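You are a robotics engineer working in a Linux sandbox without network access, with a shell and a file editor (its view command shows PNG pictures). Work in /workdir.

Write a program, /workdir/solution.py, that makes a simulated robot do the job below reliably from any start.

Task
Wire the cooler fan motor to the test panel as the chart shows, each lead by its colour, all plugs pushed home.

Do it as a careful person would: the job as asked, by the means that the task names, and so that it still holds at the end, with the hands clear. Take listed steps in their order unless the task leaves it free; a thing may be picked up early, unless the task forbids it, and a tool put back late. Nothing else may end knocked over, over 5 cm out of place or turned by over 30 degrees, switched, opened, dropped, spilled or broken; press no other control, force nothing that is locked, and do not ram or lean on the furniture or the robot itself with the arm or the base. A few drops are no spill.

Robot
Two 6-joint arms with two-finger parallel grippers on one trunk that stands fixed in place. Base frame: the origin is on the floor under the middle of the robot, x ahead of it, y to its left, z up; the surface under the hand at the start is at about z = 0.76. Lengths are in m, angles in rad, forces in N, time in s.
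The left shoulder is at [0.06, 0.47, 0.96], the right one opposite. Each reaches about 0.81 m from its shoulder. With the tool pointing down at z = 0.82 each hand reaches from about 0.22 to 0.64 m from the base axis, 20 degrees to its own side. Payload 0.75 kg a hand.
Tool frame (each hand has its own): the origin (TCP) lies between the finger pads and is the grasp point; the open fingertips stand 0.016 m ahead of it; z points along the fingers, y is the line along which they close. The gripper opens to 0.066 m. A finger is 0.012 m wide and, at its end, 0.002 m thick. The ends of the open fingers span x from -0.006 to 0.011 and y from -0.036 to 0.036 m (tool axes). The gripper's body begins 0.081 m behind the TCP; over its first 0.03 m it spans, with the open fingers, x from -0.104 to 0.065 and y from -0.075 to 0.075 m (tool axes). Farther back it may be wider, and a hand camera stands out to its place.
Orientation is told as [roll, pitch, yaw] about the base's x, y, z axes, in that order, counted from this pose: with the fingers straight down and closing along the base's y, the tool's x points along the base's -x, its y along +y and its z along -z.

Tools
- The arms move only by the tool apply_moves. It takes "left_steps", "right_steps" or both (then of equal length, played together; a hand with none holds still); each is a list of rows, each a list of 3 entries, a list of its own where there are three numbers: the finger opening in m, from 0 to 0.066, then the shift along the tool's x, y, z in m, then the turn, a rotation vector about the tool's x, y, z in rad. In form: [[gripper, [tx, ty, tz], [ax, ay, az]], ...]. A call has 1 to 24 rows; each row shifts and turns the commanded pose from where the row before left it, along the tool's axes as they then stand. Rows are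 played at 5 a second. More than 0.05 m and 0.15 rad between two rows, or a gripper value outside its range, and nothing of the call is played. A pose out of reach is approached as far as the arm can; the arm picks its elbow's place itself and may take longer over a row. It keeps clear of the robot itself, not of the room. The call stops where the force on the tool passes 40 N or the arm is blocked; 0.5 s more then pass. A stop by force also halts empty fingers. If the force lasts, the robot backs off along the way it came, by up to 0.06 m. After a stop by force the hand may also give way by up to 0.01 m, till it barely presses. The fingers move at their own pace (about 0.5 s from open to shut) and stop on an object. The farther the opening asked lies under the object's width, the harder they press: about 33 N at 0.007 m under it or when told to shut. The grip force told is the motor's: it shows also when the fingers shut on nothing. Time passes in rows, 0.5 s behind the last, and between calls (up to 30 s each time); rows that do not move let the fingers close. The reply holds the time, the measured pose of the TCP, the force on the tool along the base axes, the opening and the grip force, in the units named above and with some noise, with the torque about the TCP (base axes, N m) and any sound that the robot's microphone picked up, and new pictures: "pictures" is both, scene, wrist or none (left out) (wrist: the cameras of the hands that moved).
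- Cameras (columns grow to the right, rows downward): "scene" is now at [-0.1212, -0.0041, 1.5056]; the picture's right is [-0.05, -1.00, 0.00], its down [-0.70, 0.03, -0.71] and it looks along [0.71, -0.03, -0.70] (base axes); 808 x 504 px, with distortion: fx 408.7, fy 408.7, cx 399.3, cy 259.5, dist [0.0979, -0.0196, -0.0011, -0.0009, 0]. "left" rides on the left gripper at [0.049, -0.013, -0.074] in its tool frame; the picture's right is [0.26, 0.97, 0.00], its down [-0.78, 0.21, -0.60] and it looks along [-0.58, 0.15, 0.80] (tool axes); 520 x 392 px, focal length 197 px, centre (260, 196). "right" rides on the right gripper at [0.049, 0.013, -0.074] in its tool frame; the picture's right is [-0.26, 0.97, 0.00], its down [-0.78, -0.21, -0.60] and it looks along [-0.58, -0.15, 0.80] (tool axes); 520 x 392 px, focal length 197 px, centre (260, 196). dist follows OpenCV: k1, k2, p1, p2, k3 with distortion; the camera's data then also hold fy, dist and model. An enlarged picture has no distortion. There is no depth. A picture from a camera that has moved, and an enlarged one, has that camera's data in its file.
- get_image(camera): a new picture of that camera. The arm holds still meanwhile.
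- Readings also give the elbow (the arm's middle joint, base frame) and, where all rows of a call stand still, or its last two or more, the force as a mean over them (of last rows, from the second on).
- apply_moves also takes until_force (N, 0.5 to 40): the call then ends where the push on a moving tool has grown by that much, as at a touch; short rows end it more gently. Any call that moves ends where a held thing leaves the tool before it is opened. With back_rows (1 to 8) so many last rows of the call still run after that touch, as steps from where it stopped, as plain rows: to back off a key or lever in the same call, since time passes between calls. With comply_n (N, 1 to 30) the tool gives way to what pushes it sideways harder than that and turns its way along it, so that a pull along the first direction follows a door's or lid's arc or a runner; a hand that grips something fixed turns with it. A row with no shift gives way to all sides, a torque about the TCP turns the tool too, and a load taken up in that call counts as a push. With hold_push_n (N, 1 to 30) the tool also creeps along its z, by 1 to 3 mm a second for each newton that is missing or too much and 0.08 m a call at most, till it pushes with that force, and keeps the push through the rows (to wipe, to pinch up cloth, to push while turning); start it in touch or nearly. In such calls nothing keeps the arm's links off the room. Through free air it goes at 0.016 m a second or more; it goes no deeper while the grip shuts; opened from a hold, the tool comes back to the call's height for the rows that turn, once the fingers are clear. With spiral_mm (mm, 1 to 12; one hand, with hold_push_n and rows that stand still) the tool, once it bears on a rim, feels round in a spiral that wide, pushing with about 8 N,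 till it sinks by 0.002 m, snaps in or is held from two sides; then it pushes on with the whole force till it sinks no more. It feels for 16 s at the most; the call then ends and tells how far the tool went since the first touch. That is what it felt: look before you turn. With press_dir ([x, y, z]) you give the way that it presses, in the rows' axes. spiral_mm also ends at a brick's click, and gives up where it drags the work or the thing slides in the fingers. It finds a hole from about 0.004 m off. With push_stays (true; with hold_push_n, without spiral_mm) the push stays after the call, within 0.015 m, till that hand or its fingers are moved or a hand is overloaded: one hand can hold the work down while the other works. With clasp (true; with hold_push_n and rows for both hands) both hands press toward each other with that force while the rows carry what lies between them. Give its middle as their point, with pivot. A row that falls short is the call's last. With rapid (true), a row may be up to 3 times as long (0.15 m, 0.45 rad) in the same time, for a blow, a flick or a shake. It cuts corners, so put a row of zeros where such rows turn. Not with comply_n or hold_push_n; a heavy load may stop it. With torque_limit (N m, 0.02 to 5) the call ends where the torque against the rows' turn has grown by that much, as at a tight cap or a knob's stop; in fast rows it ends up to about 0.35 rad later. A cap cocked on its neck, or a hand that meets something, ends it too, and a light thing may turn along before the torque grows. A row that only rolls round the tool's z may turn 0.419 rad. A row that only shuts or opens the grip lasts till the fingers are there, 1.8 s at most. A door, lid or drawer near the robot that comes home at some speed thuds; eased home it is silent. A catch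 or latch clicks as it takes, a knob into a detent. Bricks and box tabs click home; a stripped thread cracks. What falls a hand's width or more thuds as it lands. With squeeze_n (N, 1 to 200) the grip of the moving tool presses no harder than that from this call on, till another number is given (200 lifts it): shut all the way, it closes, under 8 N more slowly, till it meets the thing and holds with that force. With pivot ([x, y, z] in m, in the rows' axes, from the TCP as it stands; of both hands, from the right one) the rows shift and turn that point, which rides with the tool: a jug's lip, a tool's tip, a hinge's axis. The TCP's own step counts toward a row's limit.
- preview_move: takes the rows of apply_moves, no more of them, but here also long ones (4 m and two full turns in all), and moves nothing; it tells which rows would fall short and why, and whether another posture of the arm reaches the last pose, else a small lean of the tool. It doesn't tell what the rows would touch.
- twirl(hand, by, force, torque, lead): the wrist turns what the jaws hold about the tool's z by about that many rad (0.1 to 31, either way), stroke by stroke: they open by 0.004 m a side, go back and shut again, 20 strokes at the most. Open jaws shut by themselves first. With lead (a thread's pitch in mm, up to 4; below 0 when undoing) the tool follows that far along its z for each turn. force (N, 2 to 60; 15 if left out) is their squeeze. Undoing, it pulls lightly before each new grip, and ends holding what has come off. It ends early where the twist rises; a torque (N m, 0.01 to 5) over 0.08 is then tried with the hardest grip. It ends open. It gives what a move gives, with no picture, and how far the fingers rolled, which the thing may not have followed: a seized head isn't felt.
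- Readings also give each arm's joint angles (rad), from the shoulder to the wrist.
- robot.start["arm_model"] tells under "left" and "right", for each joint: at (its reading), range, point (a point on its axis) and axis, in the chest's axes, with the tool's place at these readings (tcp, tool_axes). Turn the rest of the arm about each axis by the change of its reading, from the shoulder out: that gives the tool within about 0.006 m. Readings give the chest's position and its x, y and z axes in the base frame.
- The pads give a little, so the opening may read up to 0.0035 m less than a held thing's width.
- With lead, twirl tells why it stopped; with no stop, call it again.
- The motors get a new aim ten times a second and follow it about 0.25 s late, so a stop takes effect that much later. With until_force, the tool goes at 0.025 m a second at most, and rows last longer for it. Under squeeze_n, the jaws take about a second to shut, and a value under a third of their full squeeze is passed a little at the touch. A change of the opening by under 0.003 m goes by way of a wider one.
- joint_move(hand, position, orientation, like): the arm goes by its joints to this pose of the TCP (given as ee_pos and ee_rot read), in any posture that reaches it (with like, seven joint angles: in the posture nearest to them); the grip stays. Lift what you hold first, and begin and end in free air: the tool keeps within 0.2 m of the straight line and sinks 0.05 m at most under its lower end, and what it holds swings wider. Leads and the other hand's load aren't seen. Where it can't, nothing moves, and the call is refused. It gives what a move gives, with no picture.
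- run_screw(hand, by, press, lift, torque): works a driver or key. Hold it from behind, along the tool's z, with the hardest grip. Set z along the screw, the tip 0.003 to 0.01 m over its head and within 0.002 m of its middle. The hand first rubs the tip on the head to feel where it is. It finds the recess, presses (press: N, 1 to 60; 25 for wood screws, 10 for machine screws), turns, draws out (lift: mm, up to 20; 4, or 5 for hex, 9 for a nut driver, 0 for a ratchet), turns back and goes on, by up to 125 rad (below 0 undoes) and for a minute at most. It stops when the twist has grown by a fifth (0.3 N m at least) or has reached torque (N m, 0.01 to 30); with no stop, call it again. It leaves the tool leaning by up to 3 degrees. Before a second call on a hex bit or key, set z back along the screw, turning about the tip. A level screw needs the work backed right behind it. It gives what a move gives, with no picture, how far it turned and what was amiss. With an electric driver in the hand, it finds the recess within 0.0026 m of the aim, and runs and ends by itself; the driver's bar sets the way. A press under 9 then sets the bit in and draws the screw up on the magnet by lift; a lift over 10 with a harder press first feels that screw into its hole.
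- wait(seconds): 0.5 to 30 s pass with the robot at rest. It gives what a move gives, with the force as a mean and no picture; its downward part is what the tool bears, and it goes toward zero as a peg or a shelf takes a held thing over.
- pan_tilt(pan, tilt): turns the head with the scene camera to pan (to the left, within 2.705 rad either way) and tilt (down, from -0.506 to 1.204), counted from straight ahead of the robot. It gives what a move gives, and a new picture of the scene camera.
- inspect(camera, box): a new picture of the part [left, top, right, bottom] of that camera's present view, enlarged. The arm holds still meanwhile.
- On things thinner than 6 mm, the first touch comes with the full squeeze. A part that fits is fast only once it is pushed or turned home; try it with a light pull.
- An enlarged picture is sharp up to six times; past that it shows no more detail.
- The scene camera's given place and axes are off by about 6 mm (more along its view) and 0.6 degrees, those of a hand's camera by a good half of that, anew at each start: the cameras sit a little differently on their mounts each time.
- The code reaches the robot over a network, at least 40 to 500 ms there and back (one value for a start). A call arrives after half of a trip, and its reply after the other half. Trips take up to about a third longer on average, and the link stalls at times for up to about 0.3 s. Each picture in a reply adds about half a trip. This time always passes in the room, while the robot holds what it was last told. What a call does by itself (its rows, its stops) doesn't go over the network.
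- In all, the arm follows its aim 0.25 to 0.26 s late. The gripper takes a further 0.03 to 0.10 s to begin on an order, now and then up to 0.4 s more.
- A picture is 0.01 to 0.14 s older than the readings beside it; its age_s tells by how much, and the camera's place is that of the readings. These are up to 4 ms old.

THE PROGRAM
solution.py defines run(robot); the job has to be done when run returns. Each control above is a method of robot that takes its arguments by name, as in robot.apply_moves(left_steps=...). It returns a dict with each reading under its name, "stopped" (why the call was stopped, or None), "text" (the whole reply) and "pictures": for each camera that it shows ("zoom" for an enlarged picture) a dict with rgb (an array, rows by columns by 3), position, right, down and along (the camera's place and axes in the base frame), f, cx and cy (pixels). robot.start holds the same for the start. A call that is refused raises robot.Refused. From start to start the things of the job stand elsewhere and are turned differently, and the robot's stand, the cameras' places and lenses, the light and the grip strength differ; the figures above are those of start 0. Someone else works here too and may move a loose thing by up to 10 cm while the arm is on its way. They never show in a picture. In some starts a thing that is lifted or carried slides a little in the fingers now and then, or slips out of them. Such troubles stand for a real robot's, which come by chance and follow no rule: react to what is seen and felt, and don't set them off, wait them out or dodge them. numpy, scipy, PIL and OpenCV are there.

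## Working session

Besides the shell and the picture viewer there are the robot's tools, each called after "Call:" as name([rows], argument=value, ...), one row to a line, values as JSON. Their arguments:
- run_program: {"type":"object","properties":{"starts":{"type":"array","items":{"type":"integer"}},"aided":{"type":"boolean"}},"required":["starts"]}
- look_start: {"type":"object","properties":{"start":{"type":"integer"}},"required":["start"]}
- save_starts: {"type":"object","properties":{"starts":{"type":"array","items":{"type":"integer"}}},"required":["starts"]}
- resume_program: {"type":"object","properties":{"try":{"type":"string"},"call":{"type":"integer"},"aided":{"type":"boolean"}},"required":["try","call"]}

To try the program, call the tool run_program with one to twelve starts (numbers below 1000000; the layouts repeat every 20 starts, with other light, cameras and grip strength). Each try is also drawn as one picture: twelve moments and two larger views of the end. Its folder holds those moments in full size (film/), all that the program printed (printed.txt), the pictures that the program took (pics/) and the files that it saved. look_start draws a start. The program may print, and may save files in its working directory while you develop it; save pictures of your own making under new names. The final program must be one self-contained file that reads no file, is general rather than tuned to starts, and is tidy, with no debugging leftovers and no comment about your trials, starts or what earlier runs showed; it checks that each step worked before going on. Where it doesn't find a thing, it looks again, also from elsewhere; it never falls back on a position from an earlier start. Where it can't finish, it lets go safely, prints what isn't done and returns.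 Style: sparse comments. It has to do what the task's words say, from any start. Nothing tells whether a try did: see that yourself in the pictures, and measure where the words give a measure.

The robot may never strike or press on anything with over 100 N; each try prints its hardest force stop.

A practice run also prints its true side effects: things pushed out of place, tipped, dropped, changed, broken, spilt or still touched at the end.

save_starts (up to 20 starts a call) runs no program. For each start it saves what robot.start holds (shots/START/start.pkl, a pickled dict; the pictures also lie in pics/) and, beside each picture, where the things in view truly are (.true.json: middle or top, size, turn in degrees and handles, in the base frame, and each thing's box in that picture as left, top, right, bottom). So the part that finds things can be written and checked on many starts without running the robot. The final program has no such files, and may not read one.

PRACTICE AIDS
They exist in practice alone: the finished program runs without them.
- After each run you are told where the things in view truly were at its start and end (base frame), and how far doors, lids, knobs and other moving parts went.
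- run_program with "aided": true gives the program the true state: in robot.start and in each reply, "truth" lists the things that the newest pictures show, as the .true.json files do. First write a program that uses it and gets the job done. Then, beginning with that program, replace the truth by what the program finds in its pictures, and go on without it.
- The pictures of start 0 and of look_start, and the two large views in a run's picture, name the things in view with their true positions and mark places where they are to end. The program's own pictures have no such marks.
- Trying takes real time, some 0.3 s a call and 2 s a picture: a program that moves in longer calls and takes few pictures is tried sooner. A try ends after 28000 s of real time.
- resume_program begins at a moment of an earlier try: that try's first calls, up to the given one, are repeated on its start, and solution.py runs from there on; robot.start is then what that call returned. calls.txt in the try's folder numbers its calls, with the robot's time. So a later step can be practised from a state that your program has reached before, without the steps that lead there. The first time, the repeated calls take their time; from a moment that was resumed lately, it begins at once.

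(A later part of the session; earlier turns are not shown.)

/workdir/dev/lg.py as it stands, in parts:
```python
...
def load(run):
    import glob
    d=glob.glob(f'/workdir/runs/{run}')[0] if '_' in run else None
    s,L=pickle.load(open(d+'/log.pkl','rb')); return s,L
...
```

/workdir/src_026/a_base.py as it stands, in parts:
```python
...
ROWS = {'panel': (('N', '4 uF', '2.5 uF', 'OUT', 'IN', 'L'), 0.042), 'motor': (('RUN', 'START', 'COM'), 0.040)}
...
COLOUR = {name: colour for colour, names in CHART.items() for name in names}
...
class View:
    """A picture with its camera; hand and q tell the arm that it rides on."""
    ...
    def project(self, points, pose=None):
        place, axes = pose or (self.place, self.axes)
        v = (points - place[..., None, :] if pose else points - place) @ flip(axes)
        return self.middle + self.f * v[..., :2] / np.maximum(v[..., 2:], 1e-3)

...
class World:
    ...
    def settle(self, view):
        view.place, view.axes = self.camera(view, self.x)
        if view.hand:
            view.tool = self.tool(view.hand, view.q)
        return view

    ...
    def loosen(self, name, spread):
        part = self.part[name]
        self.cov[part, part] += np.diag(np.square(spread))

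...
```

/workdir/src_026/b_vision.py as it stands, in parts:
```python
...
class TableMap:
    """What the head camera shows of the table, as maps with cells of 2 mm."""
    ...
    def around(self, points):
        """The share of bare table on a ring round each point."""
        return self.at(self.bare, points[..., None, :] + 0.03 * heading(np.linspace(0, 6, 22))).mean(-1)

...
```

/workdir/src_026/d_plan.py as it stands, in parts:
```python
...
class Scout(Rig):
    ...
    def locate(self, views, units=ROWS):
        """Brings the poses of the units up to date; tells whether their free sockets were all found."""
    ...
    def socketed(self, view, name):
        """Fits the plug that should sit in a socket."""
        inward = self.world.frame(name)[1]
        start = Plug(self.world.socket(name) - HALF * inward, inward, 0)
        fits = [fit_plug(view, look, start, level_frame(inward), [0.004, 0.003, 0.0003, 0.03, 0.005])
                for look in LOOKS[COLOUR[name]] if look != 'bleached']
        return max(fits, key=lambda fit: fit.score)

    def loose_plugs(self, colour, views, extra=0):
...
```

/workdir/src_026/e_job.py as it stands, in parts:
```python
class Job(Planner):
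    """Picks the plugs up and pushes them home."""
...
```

View /workdir/pics/ends_026.png

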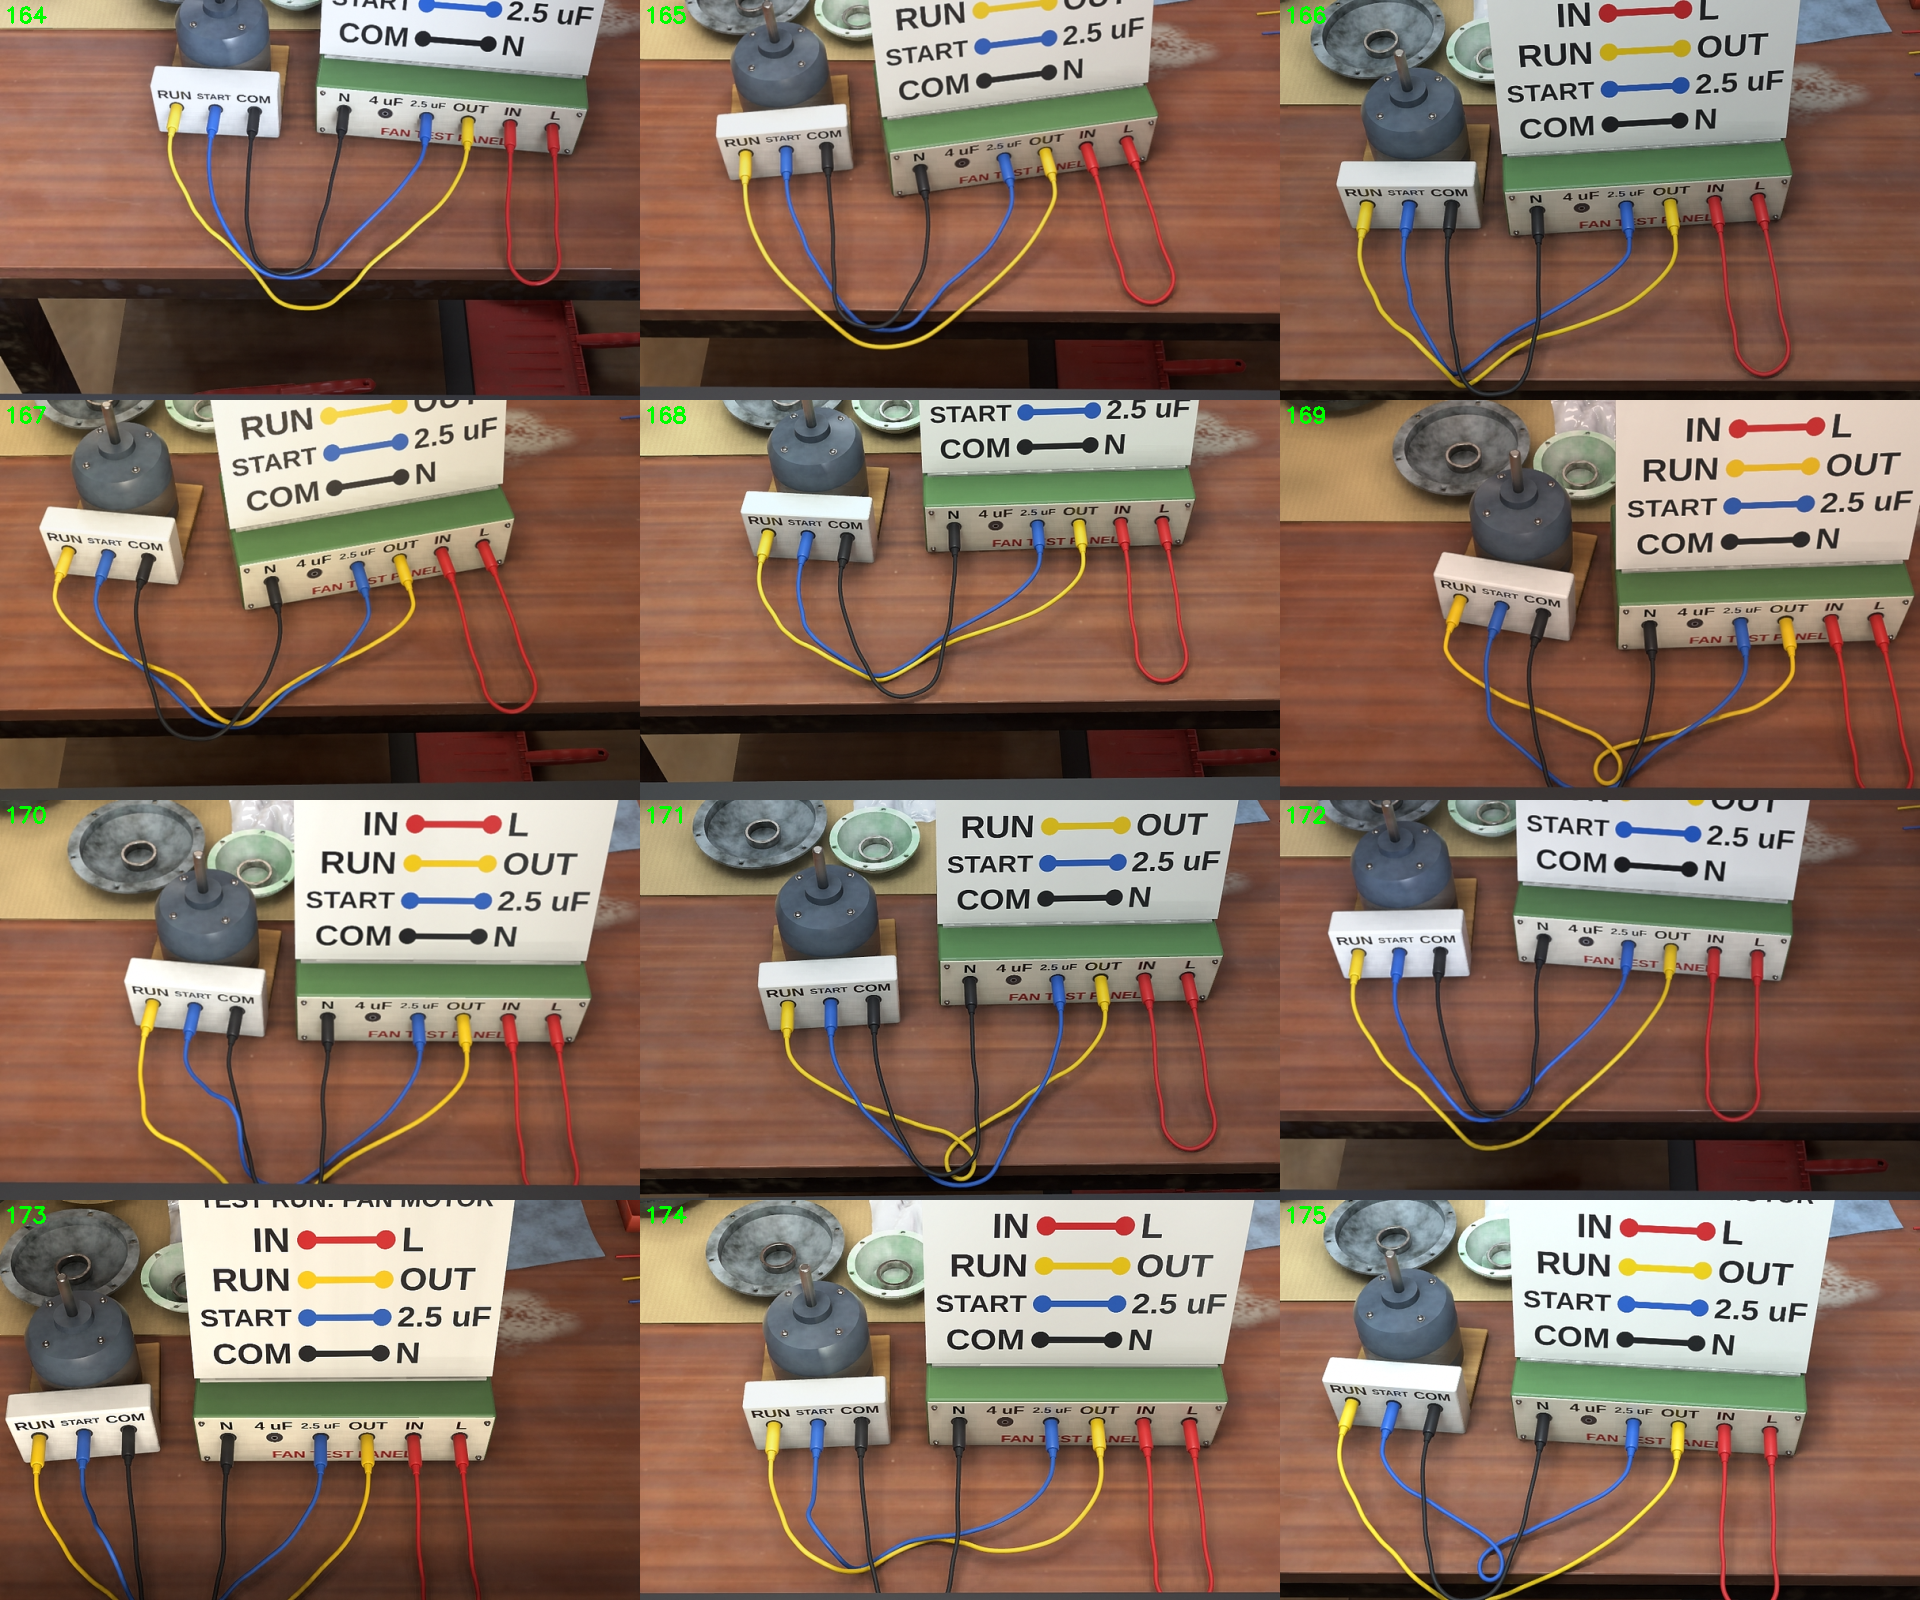

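View /workdir/runs/026_start169/film.png

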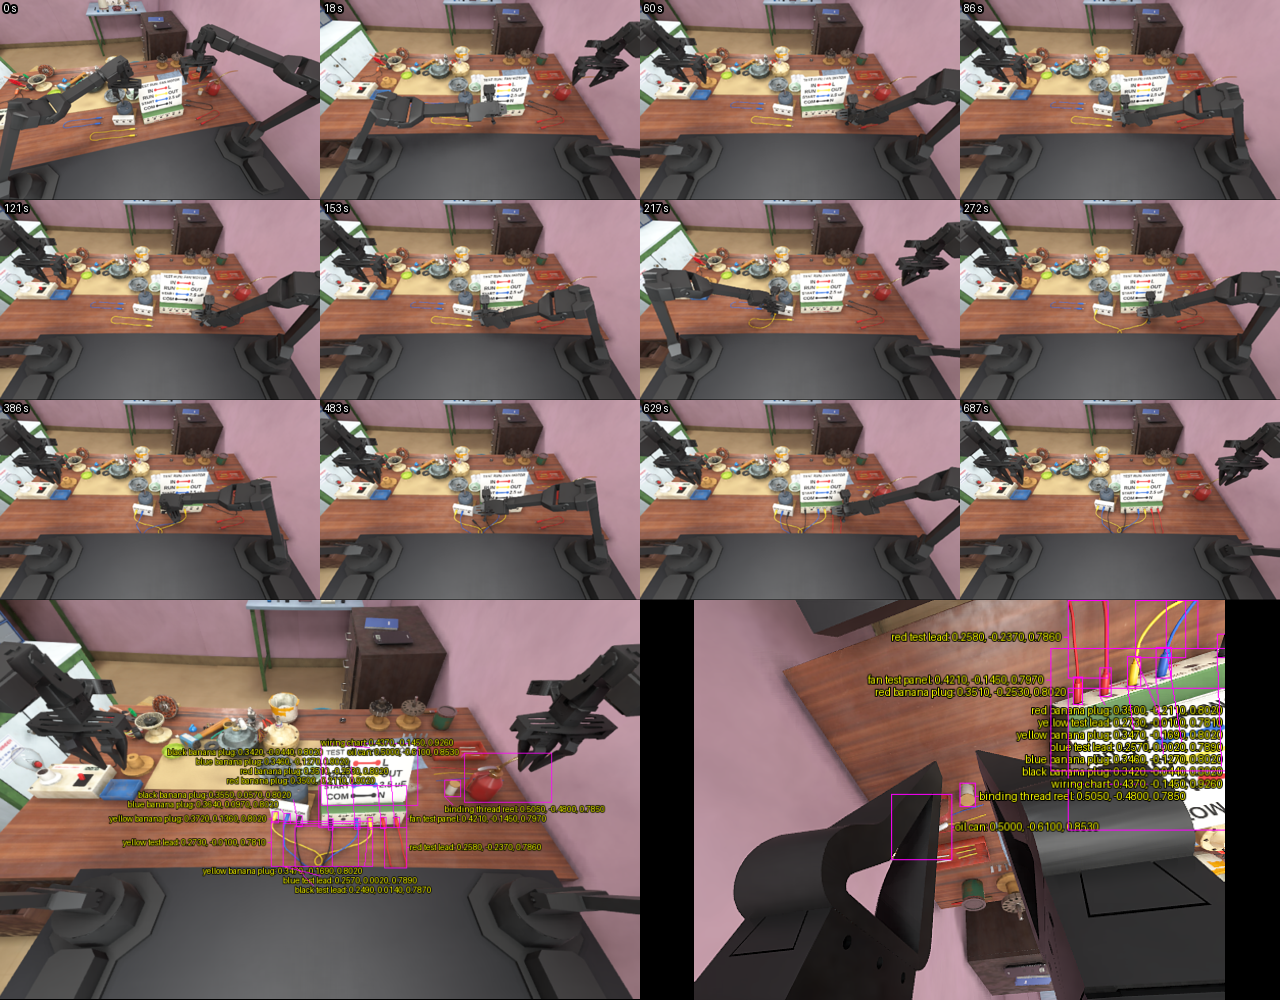

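Call:
run_program(starts=[176,177,178,179,180,181,182,183,189,190,194,202])

```text
start 176: the program ran to its end; ended at 750 s after 462 calls; force stops 0; side effects: none; picture: runs/027_start176/film.png
truly, at the start (base frame, m): red test lead middle [0.301, -0.483, 0.763]; red banana plug middle [0.269, -0.391, 0.766], turned 5.0 degrees; red banana plug middle [0.313, -0.386, 0.766], turned 5.0 degrees; yellow test lead middle [0.212, 0.294, 0.762]; yellow banana plug middle [0.267, 0.163, 0.766], turned -148.0 degrees; yellow banana plug middle [0.305, 0.187, 0.766], turned -137.0 degrees; blue test lead middle [0.465, 0.359, 0.762]; blue banana plug middle [0.413, 0.25, 0.766], turned -16.0 degrees; blue banana plug middle [0.455, 0.238, 0.766], turned -16.0 degrees; black test lead middle [0.458, -0.469, 0.763]; black banana plug middle [0.402, -0.38, 0.766], turned 23.0 degrees; black banana plug middle [0.442, -0.363, 0.766], turned 23.0 degrees; wiring chart middle [0.426, -0.159, 0.926], turned -86.0 degrees; cooler fan motor middle [0.4, 0.069, 0.843], turned -94.0 degrees; fan test panel middle [0.407, -0.161, 0.797], turned -86.0 degrees; green motor cover middle [0.575, 0.025, 0.778], turned 90.0 degrees
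truly, at the end (base frame, m): red test lead middle [0.258, -0.243, 0.785]; red banana plug middle [0.35, -0.221, 0.802], turned -85.0 degrees; red banana plug middle [0.35, -0.263, 0.802], turned 59.0 degrees; yellow test lead middle [0.246, -0.018, 0.798]; yellow banana plug middle [0.35, -0.178, 0.802], turned -90.0 degrees; yellow banana plug middle [0.361, 0.111, 0.802], turned 96.0 degrees; blue test lead middle [0.253, -0.018, 0.793]; blue banana plug middle [0.35, -0.136, 0.802], turned -90.0 degrees; blue banana plug middle [0.36, 0.071, 0.802], turned 90.0 degrees; black test lead middle [0.252, -0.01, 0.787]; black banana plug middle [0.358, 0.031, 0.802], turned -78.0 degrees; black banana plug middle [0.35, -0.053, 0.802], turned 43.0 degrees; wiring chart middle [0.442, -0.157, 0.926], turned -90.0 degrees; binding thread reel middle [0.505, -0.48, 0.785], turned 90.0 degrees; oil can middle [0.5, -0.61, 0.853], turned 90.0 degrees; fan test panel middle [0.425, -0.157, 0.797], turned -90.0 degrees
truly, parts that move: grey motor shaft turns from 0 (shut) to 360 (open) degrees: 0.1 at the start, 0.1 to 0.1 on the way, 0.1 at the end

start 177: the program ran to its end; ended at 567 s after 361 calls; force stops 0; side effects: none; picture: runs/027_start177/film.png
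truly, at the start (base frame, m): red test lead middle [0.324, -0.373, 0.763]; red banana plug middle [0.336, -0.276, 0.766], turned -22.0 degrees; red banana plug middle [0.377, -0.292, 0.766], turned -22.0 degrees; yellow test lead middle [0.321, 0.364, 0.762]; yellow banana plug middle [0.278, 0.229, 0.766], turned -10.0 degrees; yellow banana plug middle [0.322, 0.222, 0.766], turned -10.0 degrees; blue test lead middle [0.506, 0.48, 0.762]; blue banana plug middle [0.465, 0.366, 0.766], turned -10.0 degrees; blue banana plug middle [0.509, 0.359, 0.766], turned -10.0 degrees; black test lead middle [0.498, -0.391, 0.763]; black banana plug middle [0.433, -0.311, 0.766], turned 34.0 degrees; black banana plug middle [0.469, -0.286, 0.766], turned 35.0 degrees; wiring chart middle [0.503, -0.048, 0.926], turned -89.0 degrees; fan test panel middle [0.483, -0.048, 0.797], turned -89.0 degrees; cooler fan motor middle [0.467, 0.201, 0.843], turned -95.0 degrees; binding thread reel middle [0.555, -0.38, 0.785], turned 90.0 degrees
truly, at the end (base frame, m): red test lead middle [0.317, -0.133, 0.785]; red banana plug middle [0.41, -0.112, 0.802], turned -73.0 degrees; red banana plug middle [0.409, -0.154, 0.802], turned -22.0 degrees; yellow test lead middle [0.297, 0.098, 0.794]; yellow banana plug middle [0.409, -0.07, 0.802], turned -89.0 degrees; yellow banana plug middle [0.392, 0.247, 0.802], turned 139.0 degrees; blue test lead middle [0.305, 0.102, 0.792]; blue banana plug middle [0.408, -0.028, 0.802], turned -89.0 degrees; blue banana plug middle [0.39, 0.207, 0.802], turned 88.0 degrees; black test lead middle [0.297, 0.109, 0.79]; black banana plug middle [0.387, 0.167, 0.802], turned -96.0 degrees; black banana plug middle [0.407, 0.056, 0.802],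 turned 90.0 degrees; oil can middle [0.55, -0.51, 0.853], turned 90.0 degrees; cooler fan motor middle [0.467, 0.201, 0.843], turned -95.0 degrees; binding thread reel middle [0.555, -0.38, 0.785], turned 90.0 degrees
truly, parts that move: grey motor shaft turns from 0 (shut) to 360 (open) degrees: 0.1 at the start, 0.1 to 0.1 on the way, 0.1 at the end

start 178: the program ran to its end; ended at 535 s after 396 calls; force stops 0; side effects: none; picture: runs/027_start178/film.png
truly, at the start (base frame, m): red test lead middle [0.327, -0.393, 0.763]; red banana plug middle [0.293, -0.302, 0.766], turned 5.0 degrees; red banana plug middle [0.337, -0.297, 0.766], turned 5.0 degrees; yellow test lead middle [0.283, 0.379, 0.762]; yellow banana plug middle [0.265, 0.238, 0.766], turned 1.0 degrees; yellow banana plug middle [0.309, 0.239, 0.766], turned 1.0 degrees; blue test lead middle [0.455, 0.386, 0.762]; blue banana plug middle [0.408, 0.274, 0.766], turned -13.0 degrees; blue banana plug middle [0.451, 0.264, 0.766], turned -13.0 degrees; black test lead middle [0.429, -0.448, 0.763]; black banana plug middle [0.438, -0.342, 0.766], turned -18.0 degrees; black banana plug middle [0.48, -0.355, 0.766], turned -18.0 degrees; wiring chart middle [0.473, -0.094, 0.926], turned -98.0 degrees; cooler fan motor middle [0.458, 0.153, 0.843], turned -89.0 degrees; fan test panel middle [0.454, -0.091, 0.797], turned -98.0 degrees; binding thread reel middle [0.555, -0.43, 0.785], turned 90.0 degrees
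truly, at the end (base frame, m): red test lead middle [0.276, -0.152, 0.785]; red banana plug middle [0.371, -0.143, 0.802], turned -3.0 degrees; red banana plug middle [0.365, -0.185, 0.802], turned -55.0 degrees; yellow test lead middle [0.268, 0.053, 0.775]; yellow banana plug middle [0.377, -0.101, 0.802], turned -92.0 degrees; yellow banana plug middle [0.381, 0.192, 0.802], turned -164.0 degrees; blue test lead middle [0.277, 0.048, 0.777]; blue banana plug middle [0.383, -0.06, 0.802], turned -105.0 degrees; blue banana plug middle [0.381, 0.152, 0.802], turned 166.0 degrees; black test lead middle [0.288, 0.073, 0.782]; black banana plug middle [0.382, 0.113, 0.802], turned -24.0 degrees; black banana plug middle [0.394, 0.023, 0.802], turned 81.0 degrees; oil can middle [0.55, -0.56, 0.853], turned 90.0 degrees; binding thread reel middle [0.555, -0.43, 0.785], turned 90.0 degrees; wiring chart middle [0.473, -0.094, 0.926], turned -98.0 degrees; cooler fan motor middle [0.459, 0.153, 0.843], turned -89.0 degrees

start 179: the program ran to its end; ended at 516 s after 352 calls; force stops 0; side effects: none; picture: runs/027_start179/film.png
truly, at the start (base frame, m): red test lead middle [0.344, -0.341, 0.763]; red banana plug middle [0.295, -0.257, 0.766], turned 16.0 degrees; red banana plug middle [0.337, -0.244, 0.766], turned 16.0 degrees; yellow test lead middle [0.332, 0.362, 0.762]; yellow banana plug middle [0.318, 0.223, 0.766], turned -2.0 degrees; yellow banana plug middle [0.362, 0.223, 0.766], turned -1.0 degrees; blue test lead middle [0.434, 0.435, 0.762]; blue banana plug middle [0.367, 0.334, 0.766], turned -23.0 degrees; blue banana plug middle [0.407, 0.316, 0.766], turned -24.0 degrees; black test lead middle [0.448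, -0.373, 0.763]; black banana plug middle [0.46, -0.267, 0.766], turned -19.0 degrees; black banana plug middle [0.502, -0.281, 0.766], turned -19.0 degrees; wiring chart middle [0.458, -0.086, 0.926], turned -93.0 degrees; fan test panel middle [0.438, -0.085, 0.797], turned -93.0 degrees; cooler fan motor middle [0.459, 0.148, 0.843], turned -86.0 degrees; green motor cover middle [0.625, 0.125, 0.778], turned 90.0 degrees
truly, at the end (base frame, m): red test lead middle [0.267, -0.16, 0.784]; red banana plug middle [0.36, -0.144, 0.802], turned -88.0 degrees; red banana plug middle [0.358, -0.186, 0.801], turned -2.0 degrees; yellow test lead middle [0.258, 0.042, 0.766]; yellow banana plug middle [0.363, -0.102, 0.802], turned -94.0 degrees; yellow banana plug middle [0.379, 0.182, 0.802], turned 117.0 degrees; blue test lead middle [0.269, 0.047, 0.774]; blue banana plug middle [0.365, -0.06, 0.802], turned -94.0 degrees; blue banana plug middle [0.382, 0.143, 0.802], turned -86.0 degrees; black test lead middle [0.277, 0.068, 0.78]; black banana plug middle [0.384, 0.102, 0.802], turned 99.0 degrees; black banana plug middle [0.369, 0.024, 0.802], turned 85.0 degrees; oil can middle [0.55, -0.51, 0.853], turned 90.0 degrees; binding thread reel middle [0.555, -0.38, 0.785], turned 90.0 degrees; wiring chart middle [0.458, -0.086, 0.926], turned -93.0 degrees; cooler fan motor middle [0.459, 0.148, 0.843], turned -86.0 degrees

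start 180: the program ran to its end; ended at 564 s after 386 calls; force stops 0; side effects: none; picture: runs/027_start180/film.png
truly, at the start (base frame, m): red test lead middle [0.353, -0.424, 0.763]; red banana plug middle [0.338, -0.328, 0.766], turned -6.0 degrees; red banana plug middle [0.382, -0.332, 0.766], turned -6.0 degrees; yellow test lead middle [0.369, 0.282, 0.762]; yellow banana plug middle [0.346, 0.143, 0.766], turned -1.0 degrees; yellow banana plug middle [0.39, 0.142, 0.766], turned -1.0 degrees; blue test lead middle [0.505, 0.413, 0.762]; blue banana plug middle [0.441, 0.31, 0.766], turned -22.0 degrees; blue banana plug middle [0.482, 0.294, 0.766], turned -22.0 degrees; black test lead middle [0.549, -0.407, 0.763]; black banana plug middle [0.541, -0.301, 0.766], turned -8.0 degrees; black banana plug middle [0.584, -0.306, 0.766], turned -8.0 degrees; wiring chart middle [0.535, -0.118, 0.926], turned -89.0 degrees; cooler fan motor middle [0.495, 0.141, 0.843], turned -87.0 degrees; fan test panel middle [0.515, -0.119, 0.797], turned -89.0 degrees; binding thread reel middle [0.605, -0.43, 0.785], turned 90.0 degrees
truly, at the end (base frame, m): red test lead middle [0.348, -0.206, 0.785]; red banana plug middle [0.44, -0.182, 0.802], turned -85.0 degrees; red banana plug middle [0.441, -0.225, 0.802], turned -82.0 degrees; yellow test lead middle [0.34, 0.014, 0.782]; yellow banana plug middle [0.415, 0.176, 0.802], turned -105.0 degrees; yellow banana plug middle [0.44, -0.14, 0.802], turned -91.0 degrees; blue test lead middle [0.328, 0.013, 0.779]; blue banana plug middle [0.44, -0.098, 0.802], turned -101.0 degrees; blue banana plug middle [0.418, 0.136, 0.802], turned -126.0 degrees; black test lead middle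 [0.332, 0.029, 0.781]; black banana plug middle [0.42, 0.096, 0.802], turned -167.0 degrees; black banana plug middle [0.439, -0.015, 0.802], turned 88.0 degrees; oil can middle [0.6, -0.56, 0.853], turned 90.0 degrees; binding thread reel middle [0.605, -0.43, 0.785], turned 90.0 degrees

start 181: the program ran to its end; ended at 852 s after 527 calls; force stops 0; side effects: none; picture: runs/027_start181/film.png
truly, at the start (base frame, m): red test lead middle [0.325, -0.432, 0.763]; red banana plug middle [0.281, -0.346, 0.766], turned 12.0 degrees; red banana plug middle [0.324, -0.336, 0.766], turned 12.0 degrees; yellow test lead middle [0.333, 0.343, 0.762]; yellow banana plug middle [0.296, 0.206, 0.766], turned -7.0 degrees; yellow banana plug middle [0.34, 0.201, 0.766], turned -7.0 degrees; blue test lead middle [0.454, 0.316, 0.762]; blue banana plug middle [0.439, 0.195, 0.766], turned 2.0 degrees; blue banana plug middle [0.483, 0.198, 0.766], turned 2.0 degrees; black test lead middle [0.45, -0.462, 0.763]; black banana plug middle [0.425, -0.358, 0.766], turned 1.0 degrees; black banana plug middle [0.469, -0.357, 0.766], turned 1.0 degrees; wiring chart middle [0.466, -0.174, 0.926], turned -96.0 degrees; cooler fan motor middle [0.385, 0.053, 0.843], turned -88.0 degrees; fan test panel middle [0.446, -0.172, 0.797], turned -96.0 degrees; green motor cover middle [0.625, 0.025, 0.778], turned 90.0 degrees
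truly, at the end (base frame, m): red test lead middle [0.271, -0.241, 0.786]; red banana plug middle [0.366, -0.228, 0.802], turned -91.0 degrees; red banana plug middle [0.362, -0.27, 0.802], turned 81.0 degrees; yellow test lead middle [0.239, -0.053, 0.759]; yellow banana plug middle [0.369, -0.186, 0.802], turned -96.0 degrees; yellow banana plug middle [0.327, 0.092, 0.802], turned -107.0 degrees; blue test lead middle [0.249, -0.054, 0.77]; blue banana plug middle [0.374, -0.144, 0.802], turned -97.0 degrees; blue banana plug middle [0.328, 0.052, 0.802], turned 109.0 degrees; black test lead middle [0.261, -0.042, 0.78]; black banana plug middle [0.329, 0.012, 0.802], turned 91.0 degrees; black banana plug middle [0.382, -0.061, 0.802], turned 84.0 degrees; wiring chart middle [0.466, -0.174, 0.926], turned -96.0 degrees; binding thread reel middle [0.555, -0.48, 0.785], turned 90.0 degrees; oil can middle [0.55, -0.61, 0.853], turned 90.0 degrees; fan test panel middle [0.446, -0.172, 0.797], turned -96.0 degrees
the left arm cannot lift the yellow lead clear

start 182: the program ran to its end; ended at 682 s after 498 calls; force stops 0; side effects: none; picture: runs/027_start182/film.png
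truly, at the start (base frame, m): red test lead middle [0.25, -0.328, 0.763]; red banana plug middle [0.247, -0.231, 0.766], turned -13.0 degrees; red banana plug middle [0.29, -0.24, 0.766], turned -13.0 degrees; yellow test lead middle [0.249, 0.434, 0.762]; yellow banana plug middle [0.243, 0.293, 0.766], turned 6.0 degrees; yellow banana plug middle [0.286, 0.298, 0.766], turned 6.0 degrees; blue test lead middle [0.401, 0.42, 0.762]; blue banana plug middle [0.411, 0.299, 0.766], turned 14.0 degrees; blue banana plug middle [0.453, 0.31, 0.766], turned 14.0 degrees; black test lead middle [0.453, -0.386, 0.763]; black banana plug middle [0.387, -0.303, 0.766], turned 26.0 degrees; black banana plug middle [0.426, -0.284, 0.766], turned 26.0 degrees; wiring chart middle [0.41, -0.084, 0.926], turned -90.0 degrees; cooler fan motor middle [0.376, 0.146, 0.843], turned -88.0 degrees; fan test panel middle [0.391, -0.084, 0.797], turned -90.0 degrees; green motor cover middle [0.575, 0.125, 0.778], turned 90.0 degrees
truly, at the end (base frame, m): red test lead middle [0.253, -0.167, 0.786]; red banana plug middle [0.345, -0.145, 0.802], turned -85.0 degrees; red banana plug middle [0.346, -0.187, 0.802], turned 28.0 degrees; yellow test lead middle [0.222, 0.035, 0.774]; yellow banana plug middle [0.346, -0.103, 0.802], turned -103.0 degrees; yellow banana plug middle [0.33, 0.184, 0.802], turned -145.0 degrees; blue test lead middle [0.232, 0.037, 0.778]; blue banana plug middle [0.344, -0.061, 0.802], turned -102.0 degrees; blue banana plug middle [0.331, 0.144, 0.802], turned -156.0 degrees; black test lead middle [0.241, 0.045, 0.782]; black banana plug middle [0.333, 0.104, 0.802], turned -87.0 degrees; black banana plug middle [0.344, 0.023, 0.802], turned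 89.0 degrees; oil can middle [0.501, -0.512, 0.853], turned 90.0 degrees; binding thread reel middle [0.505, -0.38, 0.785], turned 90.0 degrees; cooler fan motor middle [0.409, 0.147, 0.843], turned -88.0 degrees; wiring chart middle [0.437, -0.081, 0.926], turned -89.0 degrees

start 183: the program ran to its end; ended at 970 s after 573 calls; force stops 0; side effects: oil can tipped; oil can was pushed out of place; picture: runs/027_start183/film.png
truly, at the start (base frame, m): red test lead middle [0.197, -0.325, 0.762]; red banana plug middle [0.238, -0.237, 0.766], turned -42.0 degrees; red banana plug middle [0.272, -0.264, 0.766], turned -39.0 degrees; yellow test lead middle [0.283, 0.377, 0.762]; yellow banana plug middle [0.283, 0.239, 0.766], turned 2.0 degrees; yellow banana plug middle [0.327, 0.241, 0.766], turned 9.0 degrees; blue test lead middle [0.334, 0.434, 0.762]; blue banana plug middle [0.319, 0.313, 0.766], turned 42.0 degrees; blue banana plug middle [0.363, 0.316, 0.766], turned 3.0 degrees; black test lead middle [0.35, -0.357, 0.763]; black banana plug middle [0.371, -0.252, 0.766], turned -24.0 degrees; black banana plug middle [0.411, -0.27, 0.766], turned -24.0 degrees; wiring chart middle [0.41, -0.042, 0.926], turned -100.0 degrees; fan test panel middle [0.39, -0.038, 0.797], turned -100.0 degrees; cooler fan motor middle [0.428, 0.194, 0.843], turned -87.0 degrees; binding thread reel middle [0.505, -0.38, 0.785], turned 90.0 degrees
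truly, at the end (base frame, m): red test lead middle [0.24, -0.112, 0.787]; red banana plug middle [0.327, -0.139, 0.802], turned -96.0 degrees; red banana plug middle [0.331, -0.098, 0.802], turned -99.0 degrees; yellow test lead middle [0.252, 0.089, 0.788]; yellow banana plug middle [0.369, 0.23, 0.802], turned 112.0 degrees; yellow banana plug middle [0.336, -0.056, 0.802], turned 84.0 degrees; blue test lead middle [0.249, 0.1, 0.783]; blue banana plug middle [0.341, -0.014, 0.802], turned -107.0 degrees; blue banana plug middle [0.372, 0.19, 0.802], turned 109.0 degrees; black test lead middle [0.261, 0.115, 0.783]; black banana plug middle [0.373, 0.151, 0.802], turned 51.0 degrees; black banana plug middle [0.35, 0.069, 0.802], turned 83.0 degrees; binding thread reel middle [0.505, -0.38, 0.785], turned 90.0 degrees; cooler fan motor middle [0.448, 0.194, 0.843], turned -87.0 degrees; oil can middle [0.653, -0.51, 0.8], turned 93.0 degrees; blue lead wire middle [0.571, -0.47, 0.761]
the red plug is not where it was seen

start 189: the program ran to its end; ended at 839 s after 611 calls; force stops 0; side effects: none; picture: runs/027_start189/film.png
truly, at the start (base frame, m): red test lead middle [0.298, -0.473, 0.763]; red banana plug middle [0.25, -0.389, 0.766], turned 15.0 degrees; red banana plug middle [0.292, -0.376, 0.766], turned 15.0 degrees; yellow test lead middle [0.295, 0.193, 0.762]; yellow banana plug middle [0.258, 0.057, 0.766], turned -7.0 degrees; yellow banana plug middle [0.302, 0.052, 0.766], turned -7.0 degrees; blue test lead middle [0.42, 0.378, 0.762]; blue banana plug middle [0.389, 0.261, 0.766], turned -6.0 degrees; blue banana plug middle [0.432, 0.257, 0.766], turned -6.0 degrees; black test lead middle [0.389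, -0.45, 0.763]; black banana plug middle [0.415, -0.347, 0.766], turned -27.0 degrees; black banana plug middle [0.455, -0.367, 0.766], turned -27.0 degrees; wiring chart middle [0.41, -0.147, 0.926], turned -85.0 degrees; cooler fan motor middle [0.406, 0.088, 0.843], turned -102.0 degrees; fan test panel middle [0.39, -0.148, 0.797], turned -85.0 degrees; green motor cover middle [0.575, 0.025, 0.778], turned 90.0 degrees
truly, at the end (base frame, m): red test lead middle [0.262, -0.239, 0.785]; red banana plug middle [0.352, -0.211, 0.802], turned -82.0 degrees; red banana plug middle [0.356, -0.252, 0.802], turned 45.0 degrees; yellow test lead middle [0.272, -0.01, 0.78]; yellow banana plug middle [0.372, 0.135, 0.802], turned 108.0 degrees; yellow banana plug middle [0.35, -0.168, 0.802], turned -98.0 degrees; blue test lead middle [0.289, 0.008, 0.789]; blue banana plug middle [0.347, -0.127, 0.802], turned 94.0 degrees; blue banana plug middle [0.364, 0.096, 0.802], turned 55.0 degrees; black test lead middle [0.248, 0.015, 0.785]; black banana plug middle [0.354, 0.057, 0.802], turned -101.0 degrees; black banana plug middle [0.341, -0.043, 0.802], turned 93.0 degrees; binding thread reel middle [0.505, -0.48, 0.785], turned 90.0 degrees; oil can middle [0.5, -0.61, 0.853], turned 90.0 degrees; wiring chart middle [0.44, -0.142, 0.926], turned -86.0 degrees; fan test panel middle [0.423, -0.142, 0.797], turned -86.0 degrees
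truly, parts that move: grey motor shaft turns from 0 (shut) to 360 (open) degrees: 0.1 at the start, 0.1 to 0.1 on the way, 0.1 at the end

start 190: the program ran to its end; ended at 796 s after 486 calls; force stops 1, the hardest at 40 N; side effects: none; picture: runs/027_start190/film.png
truly, at the start (base frame, m): red test lead middle [0.319, -0.45, 0.763]; red banana plug middle [0.285, -0.358, 0.766], turned 6.0 degrees; red banana plug middle [0.328, -0.353, 0.766], turned 6.0 degrees; yellow test lead middle [0.292, 0.259, 0.762]; yellow banana plug middle [0.223, 0.136, 0.766], turned -21.0 degrees; yellow banana plug middle [0.265, 0.12, 0.766], turned -21.0 degrees; blue test lead middle [0.471, 0.415, 0.762]; blue banana plug middle [0.403, 0.32, 0.766], turned -35.0 degrees; blue banana plug middle [0.439, 0.295, 0.766], turned -35.0 degrees; black test lead middle [0.456, -0.461, 0.763]; black banana plug middle [0.458, -0.357, 0.766], turned -9.0 degrees; black banana plug middle [0.501, -0.363, 0.766], turned -8.0 degrees; wiring chart middle [0.426, -0.11, 0.926], turned -86.0 degrees; cooler fan motor middle [0.401, 0.117, 0.843], turned -95.0 degrees; fan test panel middle [0.407, -0.112, 0.797], turned -86.0 degrees; green motor cover middle [0.575, 0.075, 0.778], turned 90.0 degrees
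truly, at the end (base frame, m): red test lead middle [0.263, -0.2, 0.786]; red banana plug middle [0.355, -0.176, 0.802], turned -86.0 degrees; red banana plug middle [0.356, -0.218, 0.802], turned 41.0 degrees; yellow test lead middle [0.249, 0.026, 0.797]; yellow banana plug middle [0.354, -0.134, 0.802], turned -86.0 degrees; yellow banana plug middle [0.36, 0.162, 0.802], turned 95.0 degrees; blue test lead middle [0.256, 0.03, 0.794]; blue banana plug middle [0.353, -0.092, 0.802], turned -72.0 degrees; blue banana plug middle [0.356, 0.123, 0.802], turned 89.0 degrees; black test lead middle [0.25, 0.036, 0.788]; black banana plug middle [0.35, 0.083, 0.802], turned -91.0 degrees; black banana plug middle [0.352, -0.008, 0.802], turned 90.0 degrees; oil can middle [0.5, -0.56, 0.853], turned 90.0 degrees; binding thread reel middle [0.503, -0.431, 0.785], turned 92.0 degrees; wiring chart middle [0.445, -0.111, 0.926], turned -89.0 degrees; blue lead wire middle [0.571, -0.52, 0.761]
truly, parts that move: grey motor shaft turns from 0 (shut) to 360 (open) degrees: 0.1 at the start, 0.1 to 0.1 on the way, 0.1 at the end

start 194: the program ran to its end; ended at 623 s after 475 calls; force stops 0; side effects: none; picture: runs/027_start194/film.png
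truly, at the start (base frame, m): red test lead middle [0.286, -0.412, 0.763]; red banana plug middle [0.244, -0.324, 0.766], turned 11.0 degrees; red banana plug middle [0.287, -0.315, 0.766], turned 11.0 degrees; yellow test lead middle [0.242, 0.371, 0.762]; yellow banana plug middle [0.226, 0.23, 0.766], turned 1.0 degrees; yellow banana plug middle [0.27, 0.232, 0.766], turned 1.0 degrees; blue test lead middle [0.42, 0.415, 0.762]; blue banana plug middle [0.356, 0.312, 0.766], turned -23.0 degrees; blue banana plug middle [0.397, 0.295, 0.766], turned -23.0 degrees; black test lead middle [0.416, -0.397, 0.763]; black banana plug middle [0.376, -0.298, 0.766], turned 8.0 degrees; black banana plug middle [0.42, -0.29, 0.766], turned 9.0 degrees; wiring chart middle [0.427, -0.101, 0.926], turned -90.0 degrees; cooler fan motor middle [0.389, 0.135, 0.843], turned -87.0 degrees; fan test panel middle [0.407, -0.101, 0.797], turned -90.0 degrees; green motor cover middle [0.575, 0.075, 0.778], turned 90.0 degrees
truly, at the end (base frame, m): red test lead middle [0.256, -0.183, 0.785]; red banana plug middle [0.348, -0.163, 0.802], turned -86.0 degrees; red banana plug middle [0.348, -0.205, 0.802], turned 51.0 degrees; yellow test lead middle [0.25, 0.032, 0.796]; yellow banana plug middle [0.348, -0.121, 0.802], turned -50.0 degrees; yellow banana plug middle [0.342, 0.173, 0.802], turned 96.0 degrees; blue test lead middle [0.261, 0.051, 0.797]; blue banana plug middle [0.348, -0.079, 0.802], turned -90.0 degrees; blue banana plug middle [0.344, 0.133, 0.802], turned 85.0 degrees; black test lead middle [0.246, 0.044, 0.787]; black banana plug middle [0.346, 0.093, 0.802], turned -87.0 degrees; black banana plug middle [0.35, 0.005, 0.802], turned 89.0 degrees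; oil can middle [0.5, -0.56, 0.853], turned 90.0 degrees; binding thread reel middle [0.505, -0.43, 0.785], turned 90.0 degrees; wiring chart middle [0.442, -0.101, 0.926], turned -91.0 degrees; cooler fan motor middle [0.421, 0.136, 0.843], turned -88.0 degrees

start 202: the program ran to its end; ended at 657 s after 475 calls; force stops 0; side effects: none; picture: runs/027_start202/film.png
truly, at the start (base frame, m): red test lead middle [0.25, -0.328, 0.763]; red banana plug middle [0.247, -0.231, 0.766], turned -13.0 degrees; red banana plug middle [0.29, -0.24, 0.766], turned -13.0 degrees; yellow test lead middle [0.248, 0.434, 0.762]; yellow banana plug middle [0.243, 0.293, 0.766], turned 6.0 degrees; yellow banana plug middle [0.286, 0.298, 0.766], turned 6.0 degrees; blue test lead middle [0.401, 0.42, 0.762]; blue banana plug middle [0.411, 0.299, 0.766], turned 14.0 degrees; blue banana plug middle [0.453, 0.31, 0.766], turned 14.0 degrees; black test lead middle [0.454, -0.386, 0.763]; black banana plug middle [0.387, -0.303, 0.766], turned 26.0 degrees; black banana plug middle [0.426, -0.283, 0.766], turned 26.0 degrees; wiring chart middle [0.41, -0.084, 0.926], turned -90.0 degrees; cooler fan motor middle [0.376, 0.146, 0.843], turned -88.0 degrees; fan test panel middle [0.391, -0.083, 0.797], turned -90.0 degrees; binding thread reel middle [0.505, -0.38, 0.785], turned 90.0 degrees
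truly, at the end (base frame, m): red test lead middle [0.249, -0.164, 0.786]; red banana plug middle [0.342, -0.143, 0.802], turned -84.0 degrees; red banana plug middle [0.342, -0.185, 0.802], turned 73.0 degrees; yellow test lead middle [0.252, 0.055, 0.791]; yellow banana plug middle [0.343, -0.101, 0.802], turned 58.0 degrees; yellow banana plug middle [0.331, 0.185, 0.802], turned 101.0 degrees; blue test lead middle [0.252, 0.063, 0.796]; blue banana plug middle [0.343, -0.059, 0.802], turned -86.0 degrees; blue banana plug middle [0.333, 0.145, 0.802], turned 83.0 degrees; black test lead middle [0.238, 0.056, 0.785]; black banana plug middle [0.334, 0.105, 0.802], turned -86.0 degrees; black banana plug middle [0.344, 0.025, 0.802], turned 89.0 degrees; oil can middle [0.501, -0.512, 0.853], turned 90.0 degrees; binding thread reel middle [0.505, -0.38, 0.785], turned 90.0 degrees; cooler fan motor middle [0.41, 0.149, 0.843], turned -87.0 degrees; wiring chart middle [0.435, -0.082, 0.926], turned -91.0 degrees
```

View /workdir/runs/027_start183/film.png

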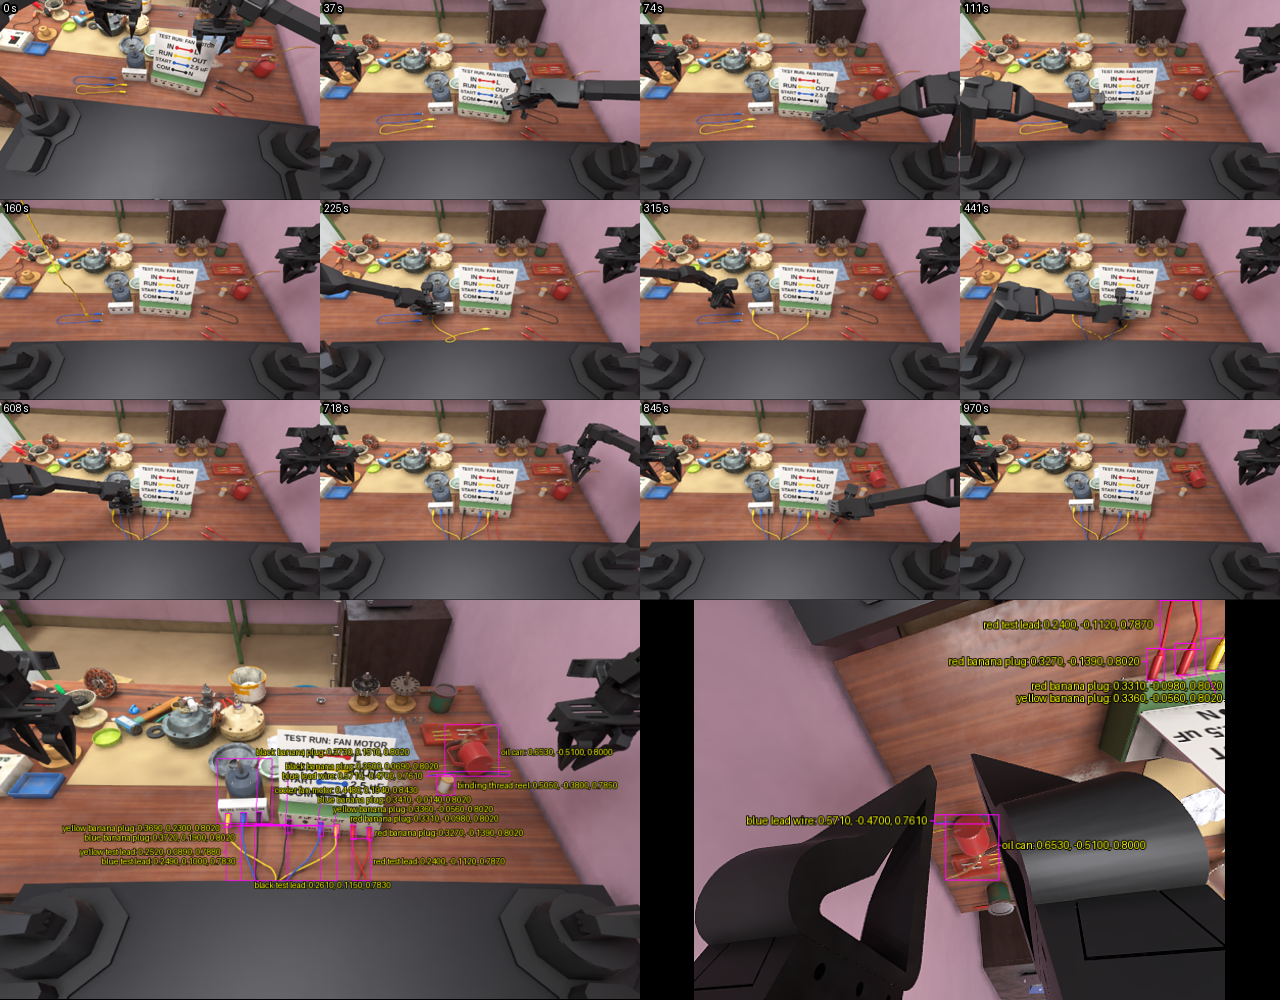

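```bash
cd /workdir && python3 - <<'EOF'
import glob, json, numpy as np
fs = sorted(glob.glob('runs/027_start183/pics/*.json'), key=lambda f: int(f.split('/')[-1].split('_')[0]))
print(list(json.load(open(fs[-1])).keys()))
out = []
for f in fs:
    j = json.load(open(f)); p = np.array(j['position']); n = f.split('/')[-1][:-5]
    out.append(n.split('_')[0] + ':S' if p[2] > 1.4 and p[0] < 0 else '%s(%d,%d,%d)' % (n.replace('_zoom', 'z'), *(p * 100)))
print(' '.join(out))
EOF
```

```text
['position', 'right', 'down', 'along', 'f', 'cx', 'cy', 'age_s']
000_left(25,17,119) 000:S 000_right(28,-11,112) 004:S 005:S 006:S 007:S 010_left(23,27,100) 012_left(23,16,103) 015_left(19,10,97) 019_right(19,-40,101) 022_right(17,-15,102) 024_right(15,-9,97) 027:S 028:S 029:S 065:S 066:S 067:S 097:S 098:S 099:S 102z(26,31,90) 104z(26,31,86) 109z(26,31,88) 121_left(22,21,89) 123z(24,21,86) 125z(24,21,86) 161:S 162:S 163:S 167z(28,4,90) 169z(28,3,85) 171z(26,3,85) 177z(26,3,88) 179_right(20,-2,88) 181z(21,-2,86) 183z(22,-2,86) 214:S 215:S 216:S 219z(34,39,90) 221z(34,39,85) 225z(34,39,87) 236_left(22,17,88) 238z(23,17,86) 240z(24,17,86) 265:S 266:S 267:S 269z(26,6,89) 271z(25,6,84) 273z(24,5,84) 277z(24,5,87) 280_left(20,0,87) 282z(21,-1,85) 284z(22,-1,85) 306:S 307:S 308:S 310z(36,-34,89) 313z(36,-34,84) 317z(36,-34,87) 327_right(21,7,87) 329z(22,7,86) 331z(24,7,86) 374:S 375:S 376:S 378z(26,9,90) 381z(26,9,86) 385z(26,9,88) 387_left(23,13,89) 389z(24,13,87) 391z(25,13,87) 422:S 423:S 424:S 427z(23,-34,89) 429z(23,-34,84) 433z(23,-34,87) 438_right(20,-7,87) 440z(21,-6,85) 442z(22,-7,85) 469:S 470:S 471:S 475z(62,-47,90) 478:S 479:S 480:S 482_left(21,14,99) 486z(24,-7,89) 488z(25,-7,87) 500z(18,-6,86) 509_right(20,-7,88) 511z(21,-7,86) 513z(22,-7,86) 538:S 539:S 540:S 543z(24,-17,88) 545z(24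,-17,84) 549z(24,-17,86) 551_right(19,-11,86) 553z(19,-11,84) 555z(21,-11,85) 576:S 577:S 578:S 603:S 604:S 605:S 626:S 627:S 628:S
```

```bash
cd /workdir && cat > dev/offline.py <<'EOF'
"""Replays the scene looks of a run from its saved pictures."""
import sys, glob, json, pickle, cv2, numpy as np
exec(''.join(open(f).read() for f in sorted(glob.glob('/workdir/src/[a-e]_*.py'))))
np.set_printoptions(precision=3, suppress=True, linewidth=200)
class R: start = pickle.load(open(sorted(glob.glob('/workdir/shots/*/start.pkl'))[0], 'rb'))
def looks(d):
    if glob.glob(d + '/log.pkl'):
        st, L = pickle.load(open(d + '/log.pkl', 'rb'))
        P = [(i + 1, dict(r['pictures']['zoom'], rgb=cv2.imdecode(r['pictures']['zoom']['rgb'], 1))) for i, (n, k, r) in enumerate(L) if n == 'inspect' and k['camera'] == 'scene']
    else:
        P = []
        for f in sorted(glob.glob(d + '/pics/*_zoom.json'), key=lambda f: int(f.split('/')[-1].split('_')[0])):
            j = json.load(open(f))
            if j['position'][2] > 1.4 and j['position'][0] < 0: P.append((int(f.split('/')[-1].split('_')[0]), dict(j, rgb=cv2.imread(f[:-4] + 'png')[..., ::-1].copy())))
    return [(P[i][0], [p for _, p in P[i:i + 3]]) for i in range(0, len(P) - 2, 3)]
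def show(J, pics):
    for n in ROWS:
        if J.located: J.world.loosen(n, [0.02, 0.012, 0.1])
    J.views = [J.world.settle(View(p)) for p in pics]
    if J.located:
        J.seated = {n for n in COLOUR if max(J.socketed(v, n).score for v in J.views) > 0.65}
    J.locate(J.views); J.located = True
    J.table = TableMap([J.world.settle(v) for v in J.views], J.hidden)
EOF
cat > /tmp/o1.py <<'EOF'
exec(open('dev/offline.py').read())
J = Job(R)
for n, pics in looks('runs/027_start183'):
    show(J, pics)
    if n in (422, 469, 478):
        P = J.loose_plugs('red', J.views, 6)
        print(n, sorted(J.seated), [(p.centre[:2], round(p.score, 2), round(J.table.around(p.centre), 2)) for p in P])
    if n == 469:
        ims = []
        for v, pic in zip(J.views[::2], pics[::2]):
            im = pic['rgb'][..., ::-1].copy()
            for p in P: cv2.circle(im, tuple(int(x) for x in v.project(p.centre)), 22, (0, 255, 0), 1)
            ims.append(cv2.resize(im, (640, 400)))
ims.append(cv2.resize(cv2.imread('runs/027_start183/pics/475_zoom.png'), (530, 400)))
cv2.imwrite('pics/can183.png', np.hstack(ims))
EOF
python3 /tmp/o1.py
```

```text
422 ['2.5 uF', 'N', 'OUT', 'START'] [(array([ 0.171, -0.235]), np.float64(0.96), np.float64(0.95)), (array([ 0.151, -0.201]), np.float64(0.75), np.float64(0.77))]
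469 ['2.5 uF', 'IN', 'N', 'OUT', 'START'] [(array([ 0.305, -0.061]), np.float64(0.69), np.float64(0.82))]
478 ['2.5 uF', 'IN', 'N', 'OUT', 'START'] [(array([ 0.305, -0.061]), np.float64(0.7), np.float64(0.82)), (array([ 0.416, -0.482]), np.float64(0.63), np.float64(0.64))]
```

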